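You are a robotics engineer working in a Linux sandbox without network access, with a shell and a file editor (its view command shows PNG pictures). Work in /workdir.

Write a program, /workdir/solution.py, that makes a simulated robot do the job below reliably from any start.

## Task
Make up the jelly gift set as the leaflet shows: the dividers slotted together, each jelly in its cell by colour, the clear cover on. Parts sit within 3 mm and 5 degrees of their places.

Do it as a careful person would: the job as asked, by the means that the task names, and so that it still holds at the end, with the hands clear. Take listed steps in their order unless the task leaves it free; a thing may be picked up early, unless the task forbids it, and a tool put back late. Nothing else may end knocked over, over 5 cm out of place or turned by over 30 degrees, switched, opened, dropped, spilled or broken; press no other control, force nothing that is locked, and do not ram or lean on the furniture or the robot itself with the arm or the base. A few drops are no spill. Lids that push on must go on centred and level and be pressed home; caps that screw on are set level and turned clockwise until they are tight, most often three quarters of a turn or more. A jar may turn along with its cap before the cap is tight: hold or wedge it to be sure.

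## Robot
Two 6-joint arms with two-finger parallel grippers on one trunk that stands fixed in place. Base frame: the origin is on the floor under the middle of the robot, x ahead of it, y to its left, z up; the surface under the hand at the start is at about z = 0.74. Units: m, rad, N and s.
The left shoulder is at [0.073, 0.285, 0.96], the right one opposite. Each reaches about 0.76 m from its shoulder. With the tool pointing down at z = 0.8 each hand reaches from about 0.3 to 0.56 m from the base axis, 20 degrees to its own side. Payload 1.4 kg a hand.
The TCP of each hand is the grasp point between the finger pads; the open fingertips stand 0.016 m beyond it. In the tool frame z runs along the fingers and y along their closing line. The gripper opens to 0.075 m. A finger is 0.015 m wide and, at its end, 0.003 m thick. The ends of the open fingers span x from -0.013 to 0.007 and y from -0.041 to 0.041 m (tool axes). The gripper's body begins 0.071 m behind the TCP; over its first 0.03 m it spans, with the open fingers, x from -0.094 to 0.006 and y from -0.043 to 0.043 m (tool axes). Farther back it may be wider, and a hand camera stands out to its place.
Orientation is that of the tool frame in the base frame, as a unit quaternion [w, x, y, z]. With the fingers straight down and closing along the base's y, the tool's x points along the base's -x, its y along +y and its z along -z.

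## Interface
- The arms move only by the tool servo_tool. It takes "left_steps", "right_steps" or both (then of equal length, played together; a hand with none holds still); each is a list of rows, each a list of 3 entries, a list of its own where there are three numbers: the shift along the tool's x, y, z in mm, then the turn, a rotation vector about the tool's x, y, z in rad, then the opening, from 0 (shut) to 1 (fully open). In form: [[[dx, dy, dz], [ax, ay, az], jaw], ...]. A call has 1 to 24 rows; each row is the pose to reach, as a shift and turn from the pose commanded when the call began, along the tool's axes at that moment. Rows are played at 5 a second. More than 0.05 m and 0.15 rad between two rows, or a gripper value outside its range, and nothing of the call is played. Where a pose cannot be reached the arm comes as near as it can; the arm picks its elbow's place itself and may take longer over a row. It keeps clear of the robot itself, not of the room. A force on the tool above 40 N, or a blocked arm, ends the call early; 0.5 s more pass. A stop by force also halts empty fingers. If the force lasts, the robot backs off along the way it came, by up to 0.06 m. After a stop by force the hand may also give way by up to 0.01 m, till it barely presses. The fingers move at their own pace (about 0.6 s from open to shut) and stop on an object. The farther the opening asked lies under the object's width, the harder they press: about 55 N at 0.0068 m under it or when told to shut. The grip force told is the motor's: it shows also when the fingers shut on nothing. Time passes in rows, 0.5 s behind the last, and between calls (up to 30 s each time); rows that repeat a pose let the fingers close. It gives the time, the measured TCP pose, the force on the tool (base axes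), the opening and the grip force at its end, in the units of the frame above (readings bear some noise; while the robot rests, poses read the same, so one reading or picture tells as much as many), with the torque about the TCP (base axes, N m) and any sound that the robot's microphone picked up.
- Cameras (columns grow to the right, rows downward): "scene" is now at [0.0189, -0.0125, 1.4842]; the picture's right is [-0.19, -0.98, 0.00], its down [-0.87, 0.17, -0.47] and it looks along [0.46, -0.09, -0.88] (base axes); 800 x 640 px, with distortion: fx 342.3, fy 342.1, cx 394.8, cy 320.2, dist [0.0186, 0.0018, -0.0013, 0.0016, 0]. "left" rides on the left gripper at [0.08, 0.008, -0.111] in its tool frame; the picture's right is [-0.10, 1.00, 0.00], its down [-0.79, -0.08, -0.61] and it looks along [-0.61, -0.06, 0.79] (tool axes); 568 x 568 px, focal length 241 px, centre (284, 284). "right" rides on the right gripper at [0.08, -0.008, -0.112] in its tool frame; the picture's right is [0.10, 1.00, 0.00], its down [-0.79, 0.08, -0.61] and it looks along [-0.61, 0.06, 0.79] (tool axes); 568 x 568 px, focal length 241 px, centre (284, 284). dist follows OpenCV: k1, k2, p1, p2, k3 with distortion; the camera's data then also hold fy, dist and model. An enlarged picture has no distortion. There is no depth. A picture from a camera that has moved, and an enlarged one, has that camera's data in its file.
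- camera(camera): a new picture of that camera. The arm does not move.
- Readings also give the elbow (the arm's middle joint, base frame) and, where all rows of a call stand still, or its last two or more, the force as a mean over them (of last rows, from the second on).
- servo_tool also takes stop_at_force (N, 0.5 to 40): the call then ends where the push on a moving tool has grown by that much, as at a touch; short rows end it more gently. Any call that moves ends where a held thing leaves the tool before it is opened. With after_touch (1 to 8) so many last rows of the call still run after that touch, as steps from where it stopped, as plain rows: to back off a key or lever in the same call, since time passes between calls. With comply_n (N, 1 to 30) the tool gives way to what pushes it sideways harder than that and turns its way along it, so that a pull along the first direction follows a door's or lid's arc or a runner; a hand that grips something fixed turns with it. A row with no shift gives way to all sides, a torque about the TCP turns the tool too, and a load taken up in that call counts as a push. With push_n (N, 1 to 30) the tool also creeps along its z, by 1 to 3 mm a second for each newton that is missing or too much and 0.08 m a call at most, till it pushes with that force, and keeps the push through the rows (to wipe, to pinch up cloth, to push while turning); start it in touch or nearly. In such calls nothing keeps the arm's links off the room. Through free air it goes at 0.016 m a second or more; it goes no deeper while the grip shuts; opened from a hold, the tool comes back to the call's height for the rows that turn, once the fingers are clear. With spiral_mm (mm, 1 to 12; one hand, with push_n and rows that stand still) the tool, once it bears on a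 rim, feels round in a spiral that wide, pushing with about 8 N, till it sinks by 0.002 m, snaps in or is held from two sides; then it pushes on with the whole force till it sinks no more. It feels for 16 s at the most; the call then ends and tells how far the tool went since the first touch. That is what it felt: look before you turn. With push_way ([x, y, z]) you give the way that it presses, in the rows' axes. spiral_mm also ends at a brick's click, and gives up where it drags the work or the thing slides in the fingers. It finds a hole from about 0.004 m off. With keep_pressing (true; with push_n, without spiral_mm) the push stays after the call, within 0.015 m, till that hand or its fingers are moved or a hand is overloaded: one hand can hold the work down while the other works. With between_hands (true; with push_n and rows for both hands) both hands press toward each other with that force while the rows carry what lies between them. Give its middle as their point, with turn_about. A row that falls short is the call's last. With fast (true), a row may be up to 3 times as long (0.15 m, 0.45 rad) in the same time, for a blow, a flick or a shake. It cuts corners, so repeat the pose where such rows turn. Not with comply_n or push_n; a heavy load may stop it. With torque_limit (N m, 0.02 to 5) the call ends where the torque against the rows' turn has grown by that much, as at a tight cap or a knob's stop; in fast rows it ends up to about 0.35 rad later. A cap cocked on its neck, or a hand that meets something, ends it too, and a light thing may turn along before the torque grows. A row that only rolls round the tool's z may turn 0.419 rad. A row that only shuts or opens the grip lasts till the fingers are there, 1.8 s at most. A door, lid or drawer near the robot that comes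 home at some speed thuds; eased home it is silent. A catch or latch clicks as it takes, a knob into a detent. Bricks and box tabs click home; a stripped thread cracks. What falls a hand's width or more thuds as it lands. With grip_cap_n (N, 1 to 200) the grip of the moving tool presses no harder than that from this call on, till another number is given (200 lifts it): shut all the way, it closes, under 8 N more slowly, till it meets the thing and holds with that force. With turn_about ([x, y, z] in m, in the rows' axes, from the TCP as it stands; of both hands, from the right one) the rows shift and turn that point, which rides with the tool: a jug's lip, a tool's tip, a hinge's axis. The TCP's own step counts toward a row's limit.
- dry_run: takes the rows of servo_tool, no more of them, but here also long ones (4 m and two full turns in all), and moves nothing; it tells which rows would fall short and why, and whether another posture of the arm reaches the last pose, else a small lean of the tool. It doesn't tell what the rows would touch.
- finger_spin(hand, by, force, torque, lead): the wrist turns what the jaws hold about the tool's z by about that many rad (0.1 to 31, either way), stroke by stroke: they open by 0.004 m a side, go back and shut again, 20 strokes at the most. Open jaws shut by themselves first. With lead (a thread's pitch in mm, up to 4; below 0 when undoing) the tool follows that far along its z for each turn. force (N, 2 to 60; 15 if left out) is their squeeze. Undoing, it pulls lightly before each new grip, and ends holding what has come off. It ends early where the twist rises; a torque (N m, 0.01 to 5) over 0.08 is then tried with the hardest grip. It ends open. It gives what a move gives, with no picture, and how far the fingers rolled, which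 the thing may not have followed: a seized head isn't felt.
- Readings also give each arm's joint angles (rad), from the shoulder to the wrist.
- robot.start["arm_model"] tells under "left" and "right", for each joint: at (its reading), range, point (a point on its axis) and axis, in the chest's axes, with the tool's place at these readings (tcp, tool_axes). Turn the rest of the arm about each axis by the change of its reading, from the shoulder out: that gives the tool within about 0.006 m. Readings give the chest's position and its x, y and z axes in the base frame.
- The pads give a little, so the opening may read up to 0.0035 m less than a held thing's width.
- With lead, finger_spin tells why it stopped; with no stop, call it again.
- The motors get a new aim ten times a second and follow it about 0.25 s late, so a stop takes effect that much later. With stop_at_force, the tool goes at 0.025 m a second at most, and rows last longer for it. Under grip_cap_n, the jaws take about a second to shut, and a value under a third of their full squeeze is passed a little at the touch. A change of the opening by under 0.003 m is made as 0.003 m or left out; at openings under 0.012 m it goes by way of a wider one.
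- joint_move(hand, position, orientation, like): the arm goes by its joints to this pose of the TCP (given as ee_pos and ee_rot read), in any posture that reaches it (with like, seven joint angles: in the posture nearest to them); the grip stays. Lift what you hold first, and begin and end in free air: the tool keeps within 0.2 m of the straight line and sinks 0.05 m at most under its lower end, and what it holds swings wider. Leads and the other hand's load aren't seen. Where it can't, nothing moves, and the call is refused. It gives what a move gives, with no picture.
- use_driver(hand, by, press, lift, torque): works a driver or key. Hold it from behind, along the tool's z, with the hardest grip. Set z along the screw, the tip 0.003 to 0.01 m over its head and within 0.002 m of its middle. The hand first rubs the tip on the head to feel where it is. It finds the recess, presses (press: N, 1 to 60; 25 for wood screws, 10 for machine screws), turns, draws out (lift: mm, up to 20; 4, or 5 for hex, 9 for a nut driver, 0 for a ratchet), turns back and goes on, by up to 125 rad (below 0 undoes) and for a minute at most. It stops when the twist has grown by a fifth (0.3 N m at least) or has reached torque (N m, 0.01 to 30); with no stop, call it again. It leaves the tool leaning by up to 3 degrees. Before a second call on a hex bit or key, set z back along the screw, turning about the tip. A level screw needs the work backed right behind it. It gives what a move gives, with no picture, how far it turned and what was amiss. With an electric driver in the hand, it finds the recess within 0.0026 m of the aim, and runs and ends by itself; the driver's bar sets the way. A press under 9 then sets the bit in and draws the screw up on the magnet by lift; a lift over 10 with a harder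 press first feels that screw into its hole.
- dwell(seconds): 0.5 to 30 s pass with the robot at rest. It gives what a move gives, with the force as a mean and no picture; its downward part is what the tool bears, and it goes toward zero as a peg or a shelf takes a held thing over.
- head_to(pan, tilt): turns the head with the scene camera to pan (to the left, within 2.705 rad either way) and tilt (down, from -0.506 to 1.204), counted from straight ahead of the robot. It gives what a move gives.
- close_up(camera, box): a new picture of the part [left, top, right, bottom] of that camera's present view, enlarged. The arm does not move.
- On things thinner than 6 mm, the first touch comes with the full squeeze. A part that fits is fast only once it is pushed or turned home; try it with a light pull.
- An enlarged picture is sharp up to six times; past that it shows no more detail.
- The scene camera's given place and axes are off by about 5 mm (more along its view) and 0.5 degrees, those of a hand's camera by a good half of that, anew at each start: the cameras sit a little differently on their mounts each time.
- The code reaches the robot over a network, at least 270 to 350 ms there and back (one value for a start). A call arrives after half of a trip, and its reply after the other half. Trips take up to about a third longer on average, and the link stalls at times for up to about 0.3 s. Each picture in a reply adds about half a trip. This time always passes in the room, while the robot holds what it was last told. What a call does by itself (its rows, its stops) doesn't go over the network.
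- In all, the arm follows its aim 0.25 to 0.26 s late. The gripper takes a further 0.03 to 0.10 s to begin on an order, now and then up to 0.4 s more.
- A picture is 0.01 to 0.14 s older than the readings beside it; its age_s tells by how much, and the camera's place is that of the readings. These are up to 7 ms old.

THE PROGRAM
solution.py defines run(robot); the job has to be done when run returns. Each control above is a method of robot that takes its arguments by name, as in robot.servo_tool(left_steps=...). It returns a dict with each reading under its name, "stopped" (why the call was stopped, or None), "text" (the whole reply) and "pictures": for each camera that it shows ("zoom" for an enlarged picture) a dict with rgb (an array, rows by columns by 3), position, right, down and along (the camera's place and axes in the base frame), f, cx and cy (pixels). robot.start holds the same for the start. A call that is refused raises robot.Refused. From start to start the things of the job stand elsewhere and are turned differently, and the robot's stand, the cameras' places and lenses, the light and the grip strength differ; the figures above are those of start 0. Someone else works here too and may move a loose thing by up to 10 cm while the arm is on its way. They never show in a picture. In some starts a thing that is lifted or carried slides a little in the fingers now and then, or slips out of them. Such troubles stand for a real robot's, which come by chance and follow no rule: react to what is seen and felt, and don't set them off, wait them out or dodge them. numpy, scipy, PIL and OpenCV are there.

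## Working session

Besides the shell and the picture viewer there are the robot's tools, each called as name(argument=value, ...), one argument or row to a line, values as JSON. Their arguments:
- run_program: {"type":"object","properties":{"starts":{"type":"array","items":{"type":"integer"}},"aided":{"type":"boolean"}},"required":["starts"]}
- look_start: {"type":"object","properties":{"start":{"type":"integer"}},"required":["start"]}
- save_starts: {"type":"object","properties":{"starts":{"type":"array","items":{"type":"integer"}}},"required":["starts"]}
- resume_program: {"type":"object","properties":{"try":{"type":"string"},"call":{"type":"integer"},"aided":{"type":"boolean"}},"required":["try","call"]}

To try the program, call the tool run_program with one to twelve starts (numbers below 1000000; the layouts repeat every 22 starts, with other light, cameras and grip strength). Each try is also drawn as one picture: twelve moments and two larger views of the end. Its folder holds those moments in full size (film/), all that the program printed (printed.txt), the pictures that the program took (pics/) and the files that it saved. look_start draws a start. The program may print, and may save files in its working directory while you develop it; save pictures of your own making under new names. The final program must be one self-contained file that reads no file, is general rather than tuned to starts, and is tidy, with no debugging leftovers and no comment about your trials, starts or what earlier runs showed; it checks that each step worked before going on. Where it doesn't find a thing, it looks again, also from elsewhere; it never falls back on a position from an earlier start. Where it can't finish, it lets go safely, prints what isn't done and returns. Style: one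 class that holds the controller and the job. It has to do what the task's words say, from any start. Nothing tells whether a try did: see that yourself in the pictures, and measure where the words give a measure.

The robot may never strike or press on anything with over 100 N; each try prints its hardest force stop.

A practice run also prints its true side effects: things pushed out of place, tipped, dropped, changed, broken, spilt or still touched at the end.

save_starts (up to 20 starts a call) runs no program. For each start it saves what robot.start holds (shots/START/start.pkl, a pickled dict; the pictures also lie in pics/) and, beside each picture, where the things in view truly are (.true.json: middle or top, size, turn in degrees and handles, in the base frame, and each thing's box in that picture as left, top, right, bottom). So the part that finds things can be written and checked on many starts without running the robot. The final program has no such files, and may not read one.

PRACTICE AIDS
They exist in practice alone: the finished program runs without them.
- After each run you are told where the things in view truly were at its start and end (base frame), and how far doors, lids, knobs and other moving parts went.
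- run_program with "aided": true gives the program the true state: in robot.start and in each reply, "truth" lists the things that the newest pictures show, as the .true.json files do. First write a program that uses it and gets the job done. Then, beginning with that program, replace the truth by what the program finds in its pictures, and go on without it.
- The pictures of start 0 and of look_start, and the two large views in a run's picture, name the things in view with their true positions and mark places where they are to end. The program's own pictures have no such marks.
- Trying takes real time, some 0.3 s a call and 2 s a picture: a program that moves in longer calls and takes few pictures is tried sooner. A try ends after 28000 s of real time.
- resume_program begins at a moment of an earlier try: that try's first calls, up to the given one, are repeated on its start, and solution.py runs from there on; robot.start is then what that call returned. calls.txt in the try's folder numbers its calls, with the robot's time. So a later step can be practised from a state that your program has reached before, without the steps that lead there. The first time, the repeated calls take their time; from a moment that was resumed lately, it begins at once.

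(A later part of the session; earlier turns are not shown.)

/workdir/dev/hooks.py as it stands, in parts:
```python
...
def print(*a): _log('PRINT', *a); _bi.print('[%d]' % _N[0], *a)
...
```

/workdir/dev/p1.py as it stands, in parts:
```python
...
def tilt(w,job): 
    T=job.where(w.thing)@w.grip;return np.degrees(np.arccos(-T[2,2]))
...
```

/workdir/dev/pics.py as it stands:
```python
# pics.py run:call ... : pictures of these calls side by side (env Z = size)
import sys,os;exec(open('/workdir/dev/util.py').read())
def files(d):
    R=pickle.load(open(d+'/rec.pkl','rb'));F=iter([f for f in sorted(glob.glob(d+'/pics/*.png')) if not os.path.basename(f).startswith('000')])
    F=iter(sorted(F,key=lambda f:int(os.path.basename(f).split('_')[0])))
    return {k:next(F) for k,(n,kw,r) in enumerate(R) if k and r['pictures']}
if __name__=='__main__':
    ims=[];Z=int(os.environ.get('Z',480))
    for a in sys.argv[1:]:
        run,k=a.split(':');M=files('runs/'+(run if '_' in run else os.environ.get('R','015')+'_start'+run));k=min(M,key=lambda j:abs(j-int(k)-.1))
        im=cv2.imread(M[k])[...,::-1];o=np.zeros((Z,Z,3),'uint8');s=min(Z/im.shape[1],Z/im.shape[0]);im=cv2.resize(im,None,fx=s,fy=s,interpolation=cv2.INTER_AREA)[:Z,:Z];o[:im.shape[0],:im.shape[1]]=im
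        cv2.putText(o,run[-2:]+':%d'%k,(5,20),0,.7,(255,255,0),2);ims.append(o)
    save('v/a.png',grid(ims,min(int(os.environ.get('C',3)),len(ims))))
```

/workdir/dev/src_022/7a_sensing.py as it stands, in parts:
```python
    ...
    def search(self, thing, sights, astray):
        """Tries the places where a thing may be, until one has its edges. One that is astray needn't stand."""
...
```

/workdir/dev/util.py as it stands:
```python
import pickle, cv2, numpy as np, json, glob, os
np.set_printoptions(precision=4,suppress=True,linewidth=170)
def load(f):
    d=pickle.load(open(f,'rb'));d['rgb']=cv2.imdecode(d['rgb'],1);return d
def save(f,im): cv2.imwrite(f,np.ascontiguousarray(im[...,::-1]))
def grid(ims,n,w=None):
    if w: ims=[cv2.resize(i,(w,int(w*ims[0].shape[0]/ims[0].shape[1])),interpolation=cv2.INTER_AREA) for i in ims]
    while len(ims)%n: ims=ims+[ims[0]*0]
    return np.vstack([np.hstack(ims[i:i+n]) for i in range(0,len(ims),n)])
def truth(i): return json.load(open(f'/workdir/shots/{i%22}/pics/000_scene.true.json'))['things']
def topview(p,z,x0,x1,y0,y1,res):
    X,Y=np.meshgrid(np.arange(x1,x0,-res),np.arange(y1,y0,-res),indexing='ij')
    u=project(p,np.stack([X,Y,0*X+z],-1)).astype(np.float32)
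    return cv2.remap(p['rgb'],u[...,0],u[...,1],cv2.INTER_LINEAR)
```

```bash
cd /workdir && W=150 dev/L 022_start64 150 300 | grep -v "^[0-9]* servo r 2[0-9]" | head -130
```

```text
152 see r sh59
153 servo r 12 (30.3 3.5 23.6) F(0 0 0) w18.5 
154 see r sh45
154 miss (1.0 2.1)
155 servo r 1 (0.0 0.0 0.0) F(-1 -1 0) w2.0 
156 see r sh*26
157 servo r 6 (-37.1 -2.7 -27.3) F(1 -0 -1) w2.0 
159 servo r 2 (0.0 0.0 0.0) F(-0 -0 1) w2.0 
162 see slr tr65/68/72 sh*80/63
163 servo r 7 (10.5 -1.2 7.7) F(-2 0 -0) w2.0 
166 see slr tr63/65/64 sh*63/84
166 miss (0.5 1.0) h34.7 ih (2.0 -0.1 0.9)(0.1 0.1 -0.0) et (-0.3 0.1 -0.2) tilt 0.2/0
166 miss (0.5 35.0) h34.7 ih (2.0 -0.1 0.9)(0.1 0.1 -0.0) et (-0.3 0.1 -0.2) tilt 0.2/0
167 servo r 6 (10.9 0.1 8.4) F(-1 -1 2) w2.0 
170 see slr tr63/64/53 sh*81/45
170 miss (1.2 26.5) h25.2 ih (2.0 -0.1 1.0)(0.1 0.1 -0.0) et (0.0 -0.4 0.4) tilt 0.7/1
171 servo r 4 (2.4 0.5 4.4) F(-3 -2 3) w2.0 
174 see slr tr37/15/35 sh*50/68
174 PRINT the tray is not where it should be
175 servo r 9 (-41.5 -0.5 -24.6) F(2 2 -1) w2.0 
179 SURVEY missing []
179 WAY short right cost 0.6 tilt 11 from (300 -580 879) to (574 -64 746) 
180 servo r 3 (0.5 0.2 0.7) F(1 0 0) w2.0 
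185 see slr tr62/73/71 sh*71/57
186 servo r 7 (10.4 0.1 6.9) F(1 0 -0) w2.0 
189 see slr tr58/71/61 sh*80/57
189 miss (0.4 1.4) h35.1 ih (0.0 -0.0 0.1)(0.0 0.0 0.0) et (0.9 -1.0 0.2) tilt 0.2/0
189 miss (0.4 35.4) h35.1 ih (0.0 -0.0 0.1)(0.0 0.0 0.0) et (0.9 -1.0 0.2) tilt 0.2/0
190 servo r 6 (10.9 0.8 8.3) F(-1 -0 3) w2.0 
193 see slr tr59/71/56 sh*70/48
193 miss (1.4 26.5) h25.4 ih (0.0 -0.0 0.1)(0.0 0.0 -0.0) et (0.4 -1.0 -0.4) tilt 0.6/1
194 servo r 4 (2.9 0.2 4.0) F(-4 -1 4) w2.0 
197 see slr tr10/23/39 sh*57/37
197 PRINT the tray is not where it should be
198 servo r 9 (-41.6 -0.9 -24.8) F(-0 -0 -1) w2.0 
200 servo r 16 (105.3 -173.7 -74.8) F(2 -1 0) w2.0 
202 SURVEY missing []
202 WAY short right cost 2.6 tilt 11 from (300 -581 880) to (579 -62 746) 
203 servo r 3 (-0.5 -0.7 0.5) F(1 -2 1) w2.0 
208 see slr tr62/68/71 sh*77/51
209 servo r 7 (8.9 0.1 6.6) F(-1 -1 1) w2.0 
212 see slr tr62/68/65 sh*72/58
212 miss (0.6 1.8) h35.2 ih (1.5 -0.0 0.5)(-0.0 0.2 0.0) et (-0.4 -0.7 0.3) tilt 0.3/0
212 miss (0.6 35.8) h35.2 ih (1.5 -0.0 0.5)(-0.0 0.2 0.0) et (-0.4 -0.7 0.3) tilt 0.3/0
213 servo r 6 (11.0 -0.1 8.4) F(-1 -1 2) w2.0 
216 see slr tr60/71/54 sh*69/56
216 miss (1.2 26.2) h25.2 ih (1.5 -0.0 0.5)(0.0 0.2 0.0) et (0.2 -1.2 0.4) tilt 0.5/1
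217 servo r 4 (2.5 0.1 4.0) F(-2 -2 3) w2.0 
220 see slr tr16/25/39 sh*52/49
220 PRINT the tray is not where it should be
221 servo r 9 (-41.6 -1.3 -24.4) F(0 0 -1) w2.0 
223 servo r 16 (107.4 -173.4 -75.4) F(2 -2 -0) w2.0 
225 SURVEY missing []
225 WAY short right cost 4.6 tilt 11 from (300 -580 879) to (584 -59 746) 
226 servo r 3 (0.5 0.0 0.8) F(0 -1 0) w2.0 
231 see slr tr62/69/73 sh*75/53
232 servo r 7 (10.0 -0.0 6.9) F(-1 0 1) w2.0 
235 see slr tr62/65/63 sh*75/65
235 miss (0.3 2.2) h35.9 ih (0.0 -0.0 0.0)(-0.0 -0.0 0.0) et (0.3 -0.9 -0.0) tilt 0.2/0
235 miss (0.3 36.2) h35.9 ih (0.0 -0.0 0.0)(-0.0 -0.0 0.0) et (0.3 -0.9 -0.0) tilt 0.2/0
236 servo r 6 (10.9 0.9 8.2) F(0 0 0) w2.0 
239 see slr tr57/68/53 sh*81/72
239 miss (0.4 22.6) h22.3 ih (0.0 -0.0 0.1)(-0.0 -0.0 0.0) et (0.3 -0.6 0.5) tilt 0.1/0
239 miss (0.4 22.6) h22.3 ih (0.0 -0.0 0.1)(-0.0 -0.0 0.0) et (0.3 -0.6 0.5) tilt 0.1/0
239 miss (0.4 22.6) h22.3 ih (0.0 -0.0 0.1)(-0.0 -0.0 0.0) et (0.3 -0.6 0.5) tilt 0.1/0
240 servo r 8 (17.0 1.3 12.7) F(1 0 1) w2.0 
243 see slr tr54/65/57 sh*77
243 miss (0.4 1.0) h0.7 ih (0.0 0.0 0.1)(-0.0 -0.0 0.0) et (0.3 -0.9 -0.1) tilt 0.1/0
243 miss (0.4 1.0) h0.7 ih (0.0 0.0 0.1)(-0.0 -0.0 0.0) et (0.3 -0.9 -0.1) tilt 0.1/0
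244 servo r 1 (0.0 -0.0 -0.0) F(-2 -0 2) w14.0 
245 servo r 8 (-33.7 -1.9 -24.8) F(0 0 -1) w14.0 
246 see r tr68 sh'64
246 FIT sh 0.31(-0.1 -0.2 0.9)0.3 et (0.3 -1.0 0.9) tilt 0.3/0
246 WAY short right cost 2.8 tilt 40 from (330 241 776) to (564 -9 746) 
248 see r sh57
249 servo r 13 (27.7 2.9 30.1) F(-0 0 1) w17.0 
250 see r sh33
252 see sl tr-/60 sh91
252 miss (0.5 1.3)
253 servo r 1 (0.0 0.0 0.0) F(-2 -3 0) w2.0 
254 see r sh*55
255 servo r 5 (-31.0 -2.4 -32.4) F(0 1 -0) w2.0 
257 servo r 2 (0.0 -0.0 0.0) F(-1 1 1) w2.0 
260 see slr tr63/69/58 sh*60/91
261 servo r 7 (7.6 -1.3 9.4) F(-0 -1 1) w2.0 
264 see slr tr65/65/61 sh*79/92
264 miss (1.8 1.6) h35.1 ih (1.1 -0.1 0.1)(-0.1 -0.3 -0.1) et (0.5 -0.0 0.3) tilt 0.2/0
265 servo r 7 (0.9 -1.3 0.3) F(0 0 1) w2.0 
268 see slr tr65/65/63 sh*80/89
268 miss (2.2 1.5) h34.9 ih (1.0 -0.1 0.2)(-0.1 -0.3 -0.1) et (-0.5 -0.1 0.2) tilt 0.3/0
269 servo r 7 (0.5 1.9 0.3) F(0 -1 1) w2.0 
272 see slr tr66/67/61 sh*90/66
272 miss (1.2 0.2) h33.8 ih (1.0 -0.1 0.2)(-0.1 -0.3 -0.1) et (0.1 0.4 0.1) tilt 0.2/0
272 miss (1.2 34.2) h33.8 ih (1.0 -0.1 0.2)(-0.1 -0.3 -0.1) et (0.1 0.4 0.1) tilt 0.2/0
273 servo r 6 (9.4 1.0 10.2) F(-3 -2 3) w2.0 
276 see slr tr35/64/62 sh*82/74
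276 miss (1.6 27.4) h25.1 ih (1.0 -0.1 0.1)(-0.2 -0.3 -0.1) et (-0.6 -0.7 0.5) tilt 1.3/1
277 servo r 4 (0.1 0.4 6.0) F(-4 -1 2) w2.0 
280 see slr tr36/20/36 sh*70
280 PRINT the tray is not where it should be
281 servo r 8 (-36.8 -1.5 -30.3) F(0 0 -2) w2.0 
285 SURVEY missing []
285 WAY short right cost 2.2 tilt 12 from (300 -580 880) to (572 -5 746) 
286 servo r 3 (0.0 0.0 -0.0) F(0 0 0) w2.0 
291 see slr tr66/70/61 sh*66/87
292 servo r 7 (7.4 -0.2 9.4) F(-2 -0 1) w2.0 
295 see slr tr68/66/59 sh*72/92
295 miss (0.5 1.6) h35.1 ih (0.9 0.0 -0.5)(0.0 0.3 0.0) et (-0.4 0.1 0.3) tilt 0.2/0
295 miss (0.5 35.6) h35.1 ih (0.9 0.0 -0.5)(0.0 0.3 0.0) et (-0.4 0.1 0.3) tilt 0.2/0
296 servo r 6 (9.3 -0.1 10.4) F(0 -0 0) w2.0 
299 see slr tr61/63/63 sh*88
299 miss (0.5 22.1) h21.7 ih (0.9 0.0 -0.4)(-0.0 0.3 0.0) et (-0.3 0.1 -0.1) tilt 0.2/0
299 miss (0.5 22.1) h21.7 ih (0.9 0.0 -0.4)(-0.0 0.3 0.0) et (-0.3 0.1 -0.1) tilt 0.2/0
299 miss (0.5 22.1) h21.7 ih (0.9 0.0 -0.4)(-0.0 0.3 0.0) et (-0.3 0.1 -0.1) tilt 0.2/0
300 servo r 8 (14.2 0.3 15.4) F(-0 -1 0) w2.0 
```

```bash
cd /workdir && rm -f v/a.png; R=022 C=3 Z=480 python3 dev/pics.py 64:168 64:169 64:170 64:172 64:173 64:174
```

```text
(no output)
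```

View /workdir/v/a.png

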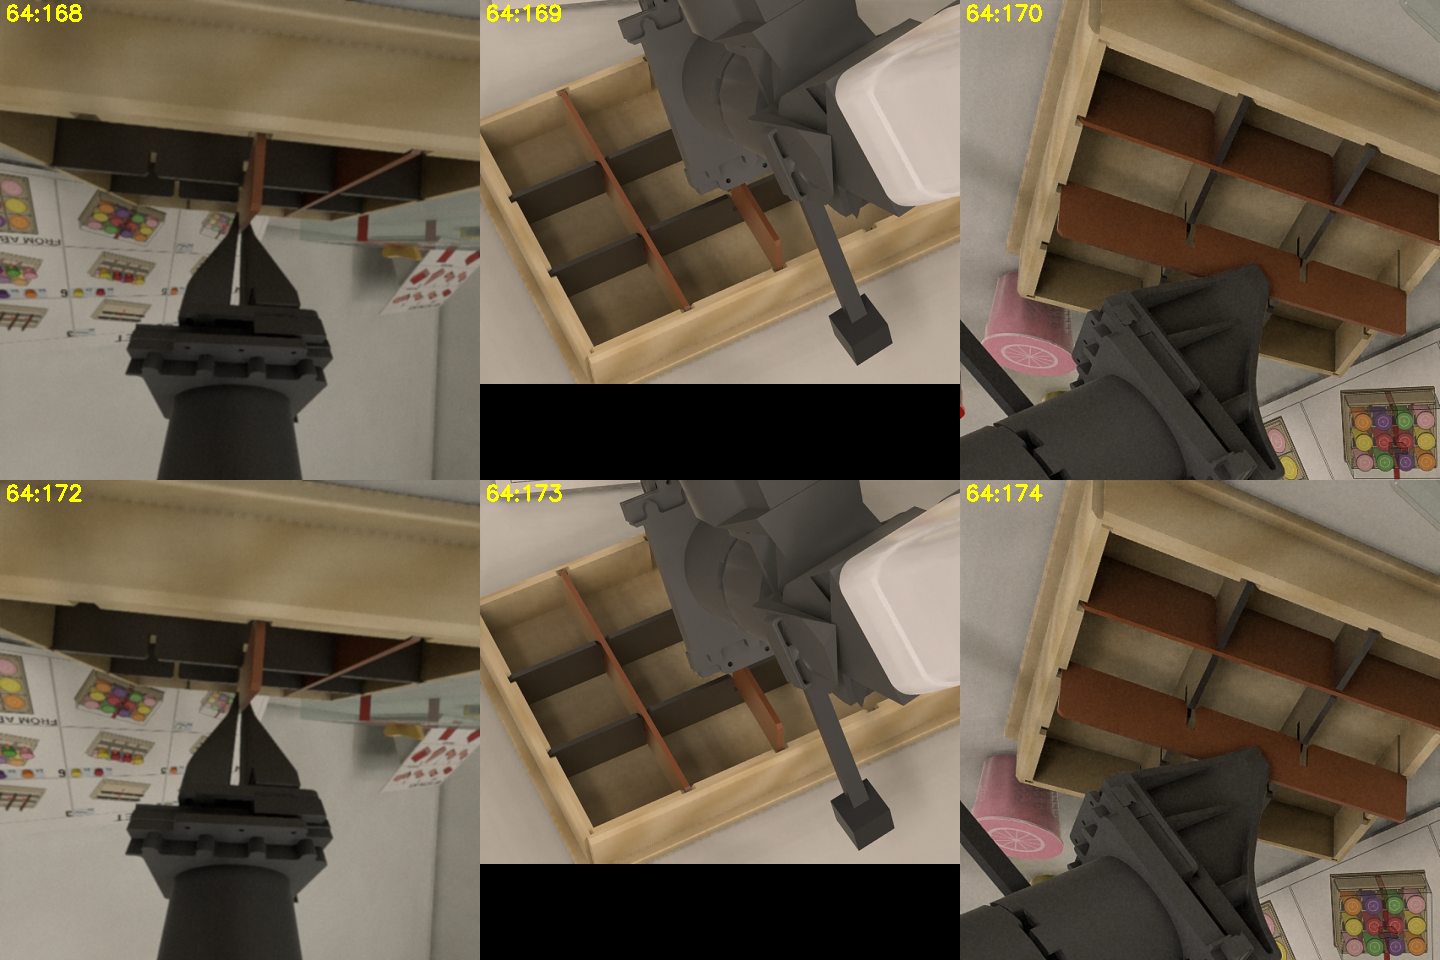

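```bash
cd /workdir && cat > dev/q5.py <<'E'
import re,glob,sys
for run in sys.argv[1:]:
  for d in sorted(glob.glob('runs/%s_start*'%run)):
    try: L=open(d+'/log.txt').read().split('\n')
    except: continue
    kind=None; seq=[]; out=[]
    def flush():
        if kind in('long','short','cover') and seq:
            hs=[h for h,_,_ in seq]
            if any(23.5<h<31 for h in hs): out.append(kind[:2]+' '+' '.join('%.0f/%.1f%s'%(h,m,e if 23.5<h<31 else '') for h,m,e in seq))
    last=None
    for l in L:
        if ' WAY ' in l: flush(); kind=l.split('WAY ')[1].split()[0]; seq=[]
        m=re.search(r'^\s*(\d+).*miss \((\S+) (\S+)\) h(\S+) inhand.*?(est-true \(.*?\))?( tilt.*)?$',l)
        if m and m.group(1)!=last:
            last=m.group(1); seq.append((float(m.group(4)),float(m.group(2)),(m.group(5) or '')[8:]))
    flush()
    for o in out: print(d[5:],o)
E
python3 dev/q5.py 017 018 022
```

```text
017_start26 lo 34/1.0 24/0.9 (-0.8 0.2 -0.4) 19/0.8 -0/0.5
017_start26 sh 34/1.2 34/0.4 24/0.8 (-0.6 0.2 0.5) 17/0.1 0/0.4
017_start28 sh 35/0.4 25/1.1 (-0.5 0.2 0.5) 24/1.1 (-0.5 -0.5 -0.2) 29/2.9 (-0.1 0.0 0.2) 37/2.0 32/1.0 25/1.5 (0.2 -0.8 0.0) 24/1.4 (0.9 0.3 -0.1) 32/8.6 34/3.8 41/3.9 36/2.2 28/2.6 (3.6 2.5 -2.8) 36/2.2 25/6.0 (5.5 1.2 -2.4) -0/0.6
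017_start28 sh 37/0.6 34/2.1 36/0.9 25/0.8 (-0.5 -0.6 0.3) 16/0.6 1/0.2
017_start28 sh 36/0.9 25/0.6 (-0.1 -0.3 0.1) 18/0.4 2/0.4 -0/0.4
017_start29 sh 36/1.9 35/1.0 24/0.8 (0.4 0.3 0.1) 14/0.6 0/0.2
017_start29 sh 35/0.8 25/1.8 (0.2 -1.1 0.5) 23/7.3 35/0.9 25/2.6 (-0.0 4.6 -0.0) 20/4.8 36/1.0
017_start29 sh 35/0.7 25/1.1 (0.6 -0.6 0.3) 23/5.6 36/1.6 36/0.8 25/1.3 (0.0 -0.7 -0.1) 18/1.1 -0/0.6
017_start30 lo 32/1.4 35/1.1 24/0.3 (0.7 0.0 0.1) 1/0.6
017_start36 lo 35/1.4 34/1.6 34/1.4 24/2.0 (-0.0 -0.4 -0.3)
017_start36 lo 36/2.4 34/0.7 24/1.2 (0.8 -0.4 0.2) 21/1.6 1/0.6
017_start36 co 33/2.9 36/2.3 31/2.0 34/0.7 19/0.1 1/1.5
017_start37 sh 32/1.5 33/1.4 35/1.0 26/1.6 (0.3 1.0 -0.2) 23/1.0 35/0.6 22/0.6 0/1.4
017_start37 sh 35/1.2 35/1.3 34/0.9 24/2.5 (-0.4 1.7 -0.1) 16/0.4 -0/0.5
017_start38 lo 36/1.9 35/1.0 25/1.0 (-0.2 -1.0 0.1) 23/1.1 36/1.3 35/1.5 33/2.0 35/1.2 25/0.9 (-0.4 -0.3 -0.1) 16/0.3 1/0.2
017_start38 sh 35/1.2 34/1.0 24/0.7 (-0.7 -0.7 0.4) 17/0.5 1/0.4
017_start38 sh 34/2.0 37/0.9 26/1.0 (0.6 0.7 -0.5) 18/0.9 1/0.5
017_start39 lo 36/1.0 31/1.3 (-0.0 0.6 -0.3) 36/1.2 22/0.6 1/0.2
017_start41 lo 35/0.8 24/0.3 (-0.5 0.5 -0.0) 1/0.4
017_start42 sh 36/0.5 25/0.5 (-0.5 1.8 -0.9) -0/0.9
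018_start44 lo 36/2.1 33/1.2 24/0.9 (0.3 -0.3 -0.6) 15/0.7 0/0.6
018_start44 sh 36/1.7 35/1.7 33/1.0 24/0.9 (-0.3 -0.2 -0.1) 14/0.7 0/0.7
018_start44 sh 35/1.3 35/0.8 24/0.7 (-0.4 -0.8 0.4) 17/0.4 1/0.2
018_start44 sh 36/0.7 25/0.6 (-0.2 0.9 -0.2) 17/0.5 -0/0.3
018_start45 lo 36/1.4 33/1.4 36/1.1 25/1.2 (-0.2 -0.5 -0.3) 16/0.9 1/0.6
018_start45 sh 34/1.3 34/1.7 33/1.2 24/1.0 (-0.4 -0.7 0.5) 17/1.0 0/0.7
018_start45 sh 35/0.2 25/1.1 (-0.4 0.0 0.3) 20/1.0 1/0.5
018_start46 sh 34/0.8 25/0.8 (0.4 0.4 -0.1) 16/0.7 1/0.7
018_start46 co 30/2.8 34/2.3 33/2.8 36/1.3 21/2.0 1/1.1
018_start48 lo 35/1.5 34/1.2 24/0.8 (-0.6 -0.5 -0.5) 16/0.5 0/0.3
018_start49 lo 35/0.9 24/0.8 (0.3 0.1 0.1) -0/0.5
018_start50 lo 37/0.9 25/1.0 (-0.2 -0.2 -0.3) 22/4.0 1/0.3
018_start50 sh 34/1.3 36/1.4 31/1.5 36/1.2 25/0.9 (-0.5 0.1 0.2) 16/0.5 0/0.9
018_start51 lo 35/0.6 24/1.0 (-0.2 0.7 0.1) 0/0.7
018_start51 sh 35/0.6 25/1.0 (-0.3 -0.2 0.2) 17/0.4 0/0.4
018_start52 lo 36/0.9 24/0.9 (-0.4 0.5 -0.2) 17/0.8 0/0.3
018_start52 sh 35/1.1 35/0.6 24/0.5 (-0.2 0.2 0.2) 0/0.5
018_start53 sh 35/1.3 34/0.4 24/1.0 (-0.1 -0.0 -0.4) 16/0.4 0/0.5
018_start54 sh 36/1.6 34/0.4 24/0.7 (0.2 -0.3 0.7) 16/0.5 0/0.6
018_start54 sh 36/0.6 25/0.8 (0.5 -0.7 0.2) 16/0.6 1/0.5
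018_start54 sh 36/0.7 25/0.7 (0.5 0.0 -0.3) 16/0.5 1/0.3
018_start55 sh 36/1.6 34/1.0 25/0.8 (-0.4 0.2 0.0) 15/0.8 -0/0.7
022_start51 lo 35/1.8 33/1.4 34/1.5 24/1.1 (-0.2 0.2 0.4) 17/0.7 1/0.8
022_start51 sh 36/0.6 25/1.1 (-0.3 -0.2 0.2) 17/0.9 0/0.4
022_start51 sh 34/0.4 24/0.6 (-0.4 -1.0 -0.4) 16/0.3 -0/0.4
022_start56 sh 35/2.1 33/1.6 35/0.6 25/1.1 (0.3 1.0 0.3) 16/1.0 0/0.6
022_start56 sh 35/0.7 25/5.3 (0.1 4.0 -0.3) 19/3.8 0/0.9
022_start58 sh 36/1.7 34/0.9 24/1.1 (0.6 -0.3 -0.4) 18/1.5 -0/0.8
022_start58 co 31/3.7 32/2.0 34/1.8 34/0.8 20/1.0 1/1.3
022_start59 lo 34/1.4 35/1.2 25/1.2 (0.6 0.6 -0.3) 16/0.8 1/0.7
022_start60 lo 36/1.3 36/0.9 24/1.3 (-0.5 0.4 0.3) 22/1.6 0/0.6
022_start61 sh 35/1.7 35/0.9 24/1.1 (0.2 0.2 0.3) 15/0.9 -0/0.7
022_start62 sh 35/1.0 24/0.8 (-0.7 1.6 0.5) -0/0.3
022_start64 lo 36/1.1 35/1.1 24/0.7 (-0.2 -0.3 0.0) -0/0.2
022_start64 sh 35/0.5 25/1.2 (0.0 -0.4 0.4)
022_start64 sh 35/0.4 25/1.4 (0.4 -1.0 -0.4)
022_start64 sh 35/0.6 25/1.2 (0.2 -1.2 0.4)
022_start64 sh 35/1.8 35/2.2 34/1.2 25/1.6 (-0.6 -0.7 0.5)
022_start65 lo 35/1.1 35/2.0 35/1.2 26/1.2 (-0.5 0.8 -0.2) 15/0.6 0/0.4
022_start65 sh 35/0.8 25/0.9 (-0.6 -0.7 -0.2) 16/1.0 0/0.7
022_start65 sh 34/1.5 36/1.8 34/1.5 33/1.5 24/0.9 (0.5 0.4 0.4) 16/0.5 0/0.7
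```

```bash
cd /workdir && cat dev/replay.py; cat dev/sub.py; cat src/*.py | awk 'length>120' | wc -l; cat src/*.py | awk 'length>110' | wc -l; python3 -m pyflakes --version 2>&1 | head -1; python3 -m pycodestyle --version 2>&1 | head -1; du -sh runs; df -h /workdir | tail -1; ls runs | tail -15
```

```text
# deterministic replay of a run with its own solution.py; pickles a snapshot of the job before each picture's study
import sys,pickle,glob,os,cv2,copy,numpy as np
d=os.path.abspath(sys.argv[1]);R=pickle.load(open(d+'/rec.pkl','rb'))
files=[f for f in sorted(glob.glob(d+'/pics/*.png'),key=lambda f:int(os.path.basename(f).split('_')[0])) if not os.path.basename(f).startswith('000')]
class Replay:
    Refused=KeyError
    def __init__(s):
        s.k=0;s.f=0;s.start=R[0][2]
        for c,p in s.start['pictures'].items(): p['rgb']=cv2.imread(f'{d}/pics/000_{c}.png')[...,::-1]
    def __getattr__(s,name):
        def call(**kw):
            rows=kw.get('left_steps') or kw.get('right_steps')
            if rows and np.linalg.norm(rows[0][0])>50: raise KeyError('refused')
            s.k+=1;n,kw0,r=R[s.k];assert n==name,(s.k,n,name);r=copy.deepcopy(r)
            for c,p in r['pictures'].items():
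                assert files[s.f].endswith(c+'.png');p['rgb']=cv2.imread(files[s.f])[...,::-1];s.file=files[s.f];s.f+=1
            s.last=r;return r
        return call
exec(compile(open(d+'/solution.py').read(),'solution.py','exec'))
rob=Replay();SN={}
_st=GiftSet.study
_pic=GiftSet.picture
def pic(self,*a,**k):
    v=_pic(self,*a,**k);v.file=rob.file;return v
GiftSet.picture=pic
def st(self,views):
    _st(self,views)
    robot,lenses,ground=self.robot,self.lenses,self.ground;self.robot=self.lenses=self.ground=None
    vs=[copy.copy(v) for v in views]
    for v in vs: v.rgb=v.channels=None
    shapes=[t.shape for t in self.roster]
    for t in self.roster: t.shape=None
    SN[rob.k]=pickle.dumps((self.__dict__,vs,None,rob.last.get('truth')))
    for t,s in zip(self.roster,shapes): t.shape=s
    self.robot,self.lenses,self.ground=robot,lenses,ground
GiftSet.study=st
os.chdir('/tmp');run(rob);pickle.dump(SN,open('/tmp/snap_'+os.path.basename(d)+'.pkl','wb'))
def sub(f,a,b,n=1):
    f='/workdir/src/'+[x for x in __import__('os').listdir('/workdir/src') if x.startswith(f)][0] if '/' not in f else f
    s=open(f).read();assert a in s,(f,a);open(f,'w').write(s.replace(a,b) if n==0 else s.replace(a,b,n))
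17
77
python3.13: No module named pyflakes
python3.13: No module named pycodestyle
9.1G	runs
/dev/vda        252G   14G   68G  17% /
021_start49
021_start51
021_start54
022_start48
022_start51
022_start56
022_start57
022_start58
022_start59
022_start60
022_start61
022_start62
022_start63
022_start64
022_start65
```

```bash
cd /workdir && grep -H "left the t\|not in the fingers" runs/01[0-9]_*/log.txt runs/022_*/log.txt 2>/dev/null | grep PRINT | while IFS= read -r l; do f=${l%%:*}; n=$(echo "${l#*:}" | awk '{print $1}'); w=$(awk -v n=$n '$1<=n && /WAY/ {k=$4" "$5" "$9} END{print k}' $f); echo "$(echo $f | cut -d/ -f2) $n $w"; done | column -c 160
```

```text
bash: column: command not found
```

```bash
cd /workdir && grep -H "left the t\|not in the fingers" runs/01[0-9]_*/log.txt runs/022_*/log.txt 2>/dev/null | grep PRINT | while IFS= read -r l; do f=${l%%:*}; n=$(echo "${l#*:}" | awk '{print $1}'); w=$(awk -v n=$n '$1<=n && /WAY/ {k=$4" "$5" t"$9} END{print k}' $f); echo -n "$(echo $f | cut -d/ -f2) $n $w; "; done; echo; cat src/*.py | awk 'length>120 {print length": "$0}' | cut -c1-90
```

```text
015_start27 175 green right t25; 015_start30 236 red right t20; 015_start31 213 green right t35; 016_start23 301 purple left t50; 016_start26 374 yellow right t20; 016_start28 222 pink right t45; 016_start30 541 green right t15; 017_start26 452 purple right t10; 017_start41 196 orange right t35; 017_start41 329 red right t15; 018_start50 381 orange right t35; 018_start51 346 red right t25; 018_start53 304 red right t25; 022_start57 509 cover left t50; 
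123:     solids = (finger, finger * (1, -1, 1), box((-96, 12), (-52, 52), (-110, -58)), bo
128:              6: model([(box((-10, 80), (-13, 13), (-132, -116)), UNKNOWN), (box((70, 
124:     sky = facing[:, 2:] * np.cos(horizon) ** 2 + facing[:, :2] @ COMPASS.T * (np.pi /
125:         points += [(x, side * (500 * width + y), z) for x in np.linspace(back, 6, 6) 
122:     return Record(tools=np.array(tools), widths=widths, costs=costs + (tilts / 40) **
132:           "cover": grasp_set([((0, 0, z), PAD, width, heading, tilt, cost) for tilt i
122:         return [(thing.shape, self.where(thing)) for thing in self.things if all(thin
133:         standing = [other for other in (thing, *self.things) if other.kind not in ("c
133:         return any((abs(moved(inverse(self.where(other)) @ T, shape.middle) - shape.m
122:             hypotheses.append((partial(self.loosen, thing, flat(0.012, 1e-3 if thing.
127:             fixed = self.holder(thing) or (self.seated(thing) and thing.kind != "cove
121:         views = [self.close_up("scene", box((0.2, 0.82), ys, (TABLE + 0.02,))) for ys
123:             costs[:, chosen] += room_cost(levels, tools[chosen], width + (grasps.rele
124:             return [(rack, slot) for rack, slot in self.slots(thing.kind) if not self
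124:         rise = depth_in(heights, np.array([self.true_pose(arm, P) for P in path_throu
128:         height, tolerance = (0.008, 0.006) if not way.base else (0.0, 0.0012) if way.
121:             self.restate(thing, self.where(way.base) @ way.goal, STOOD if thing.kind 
```

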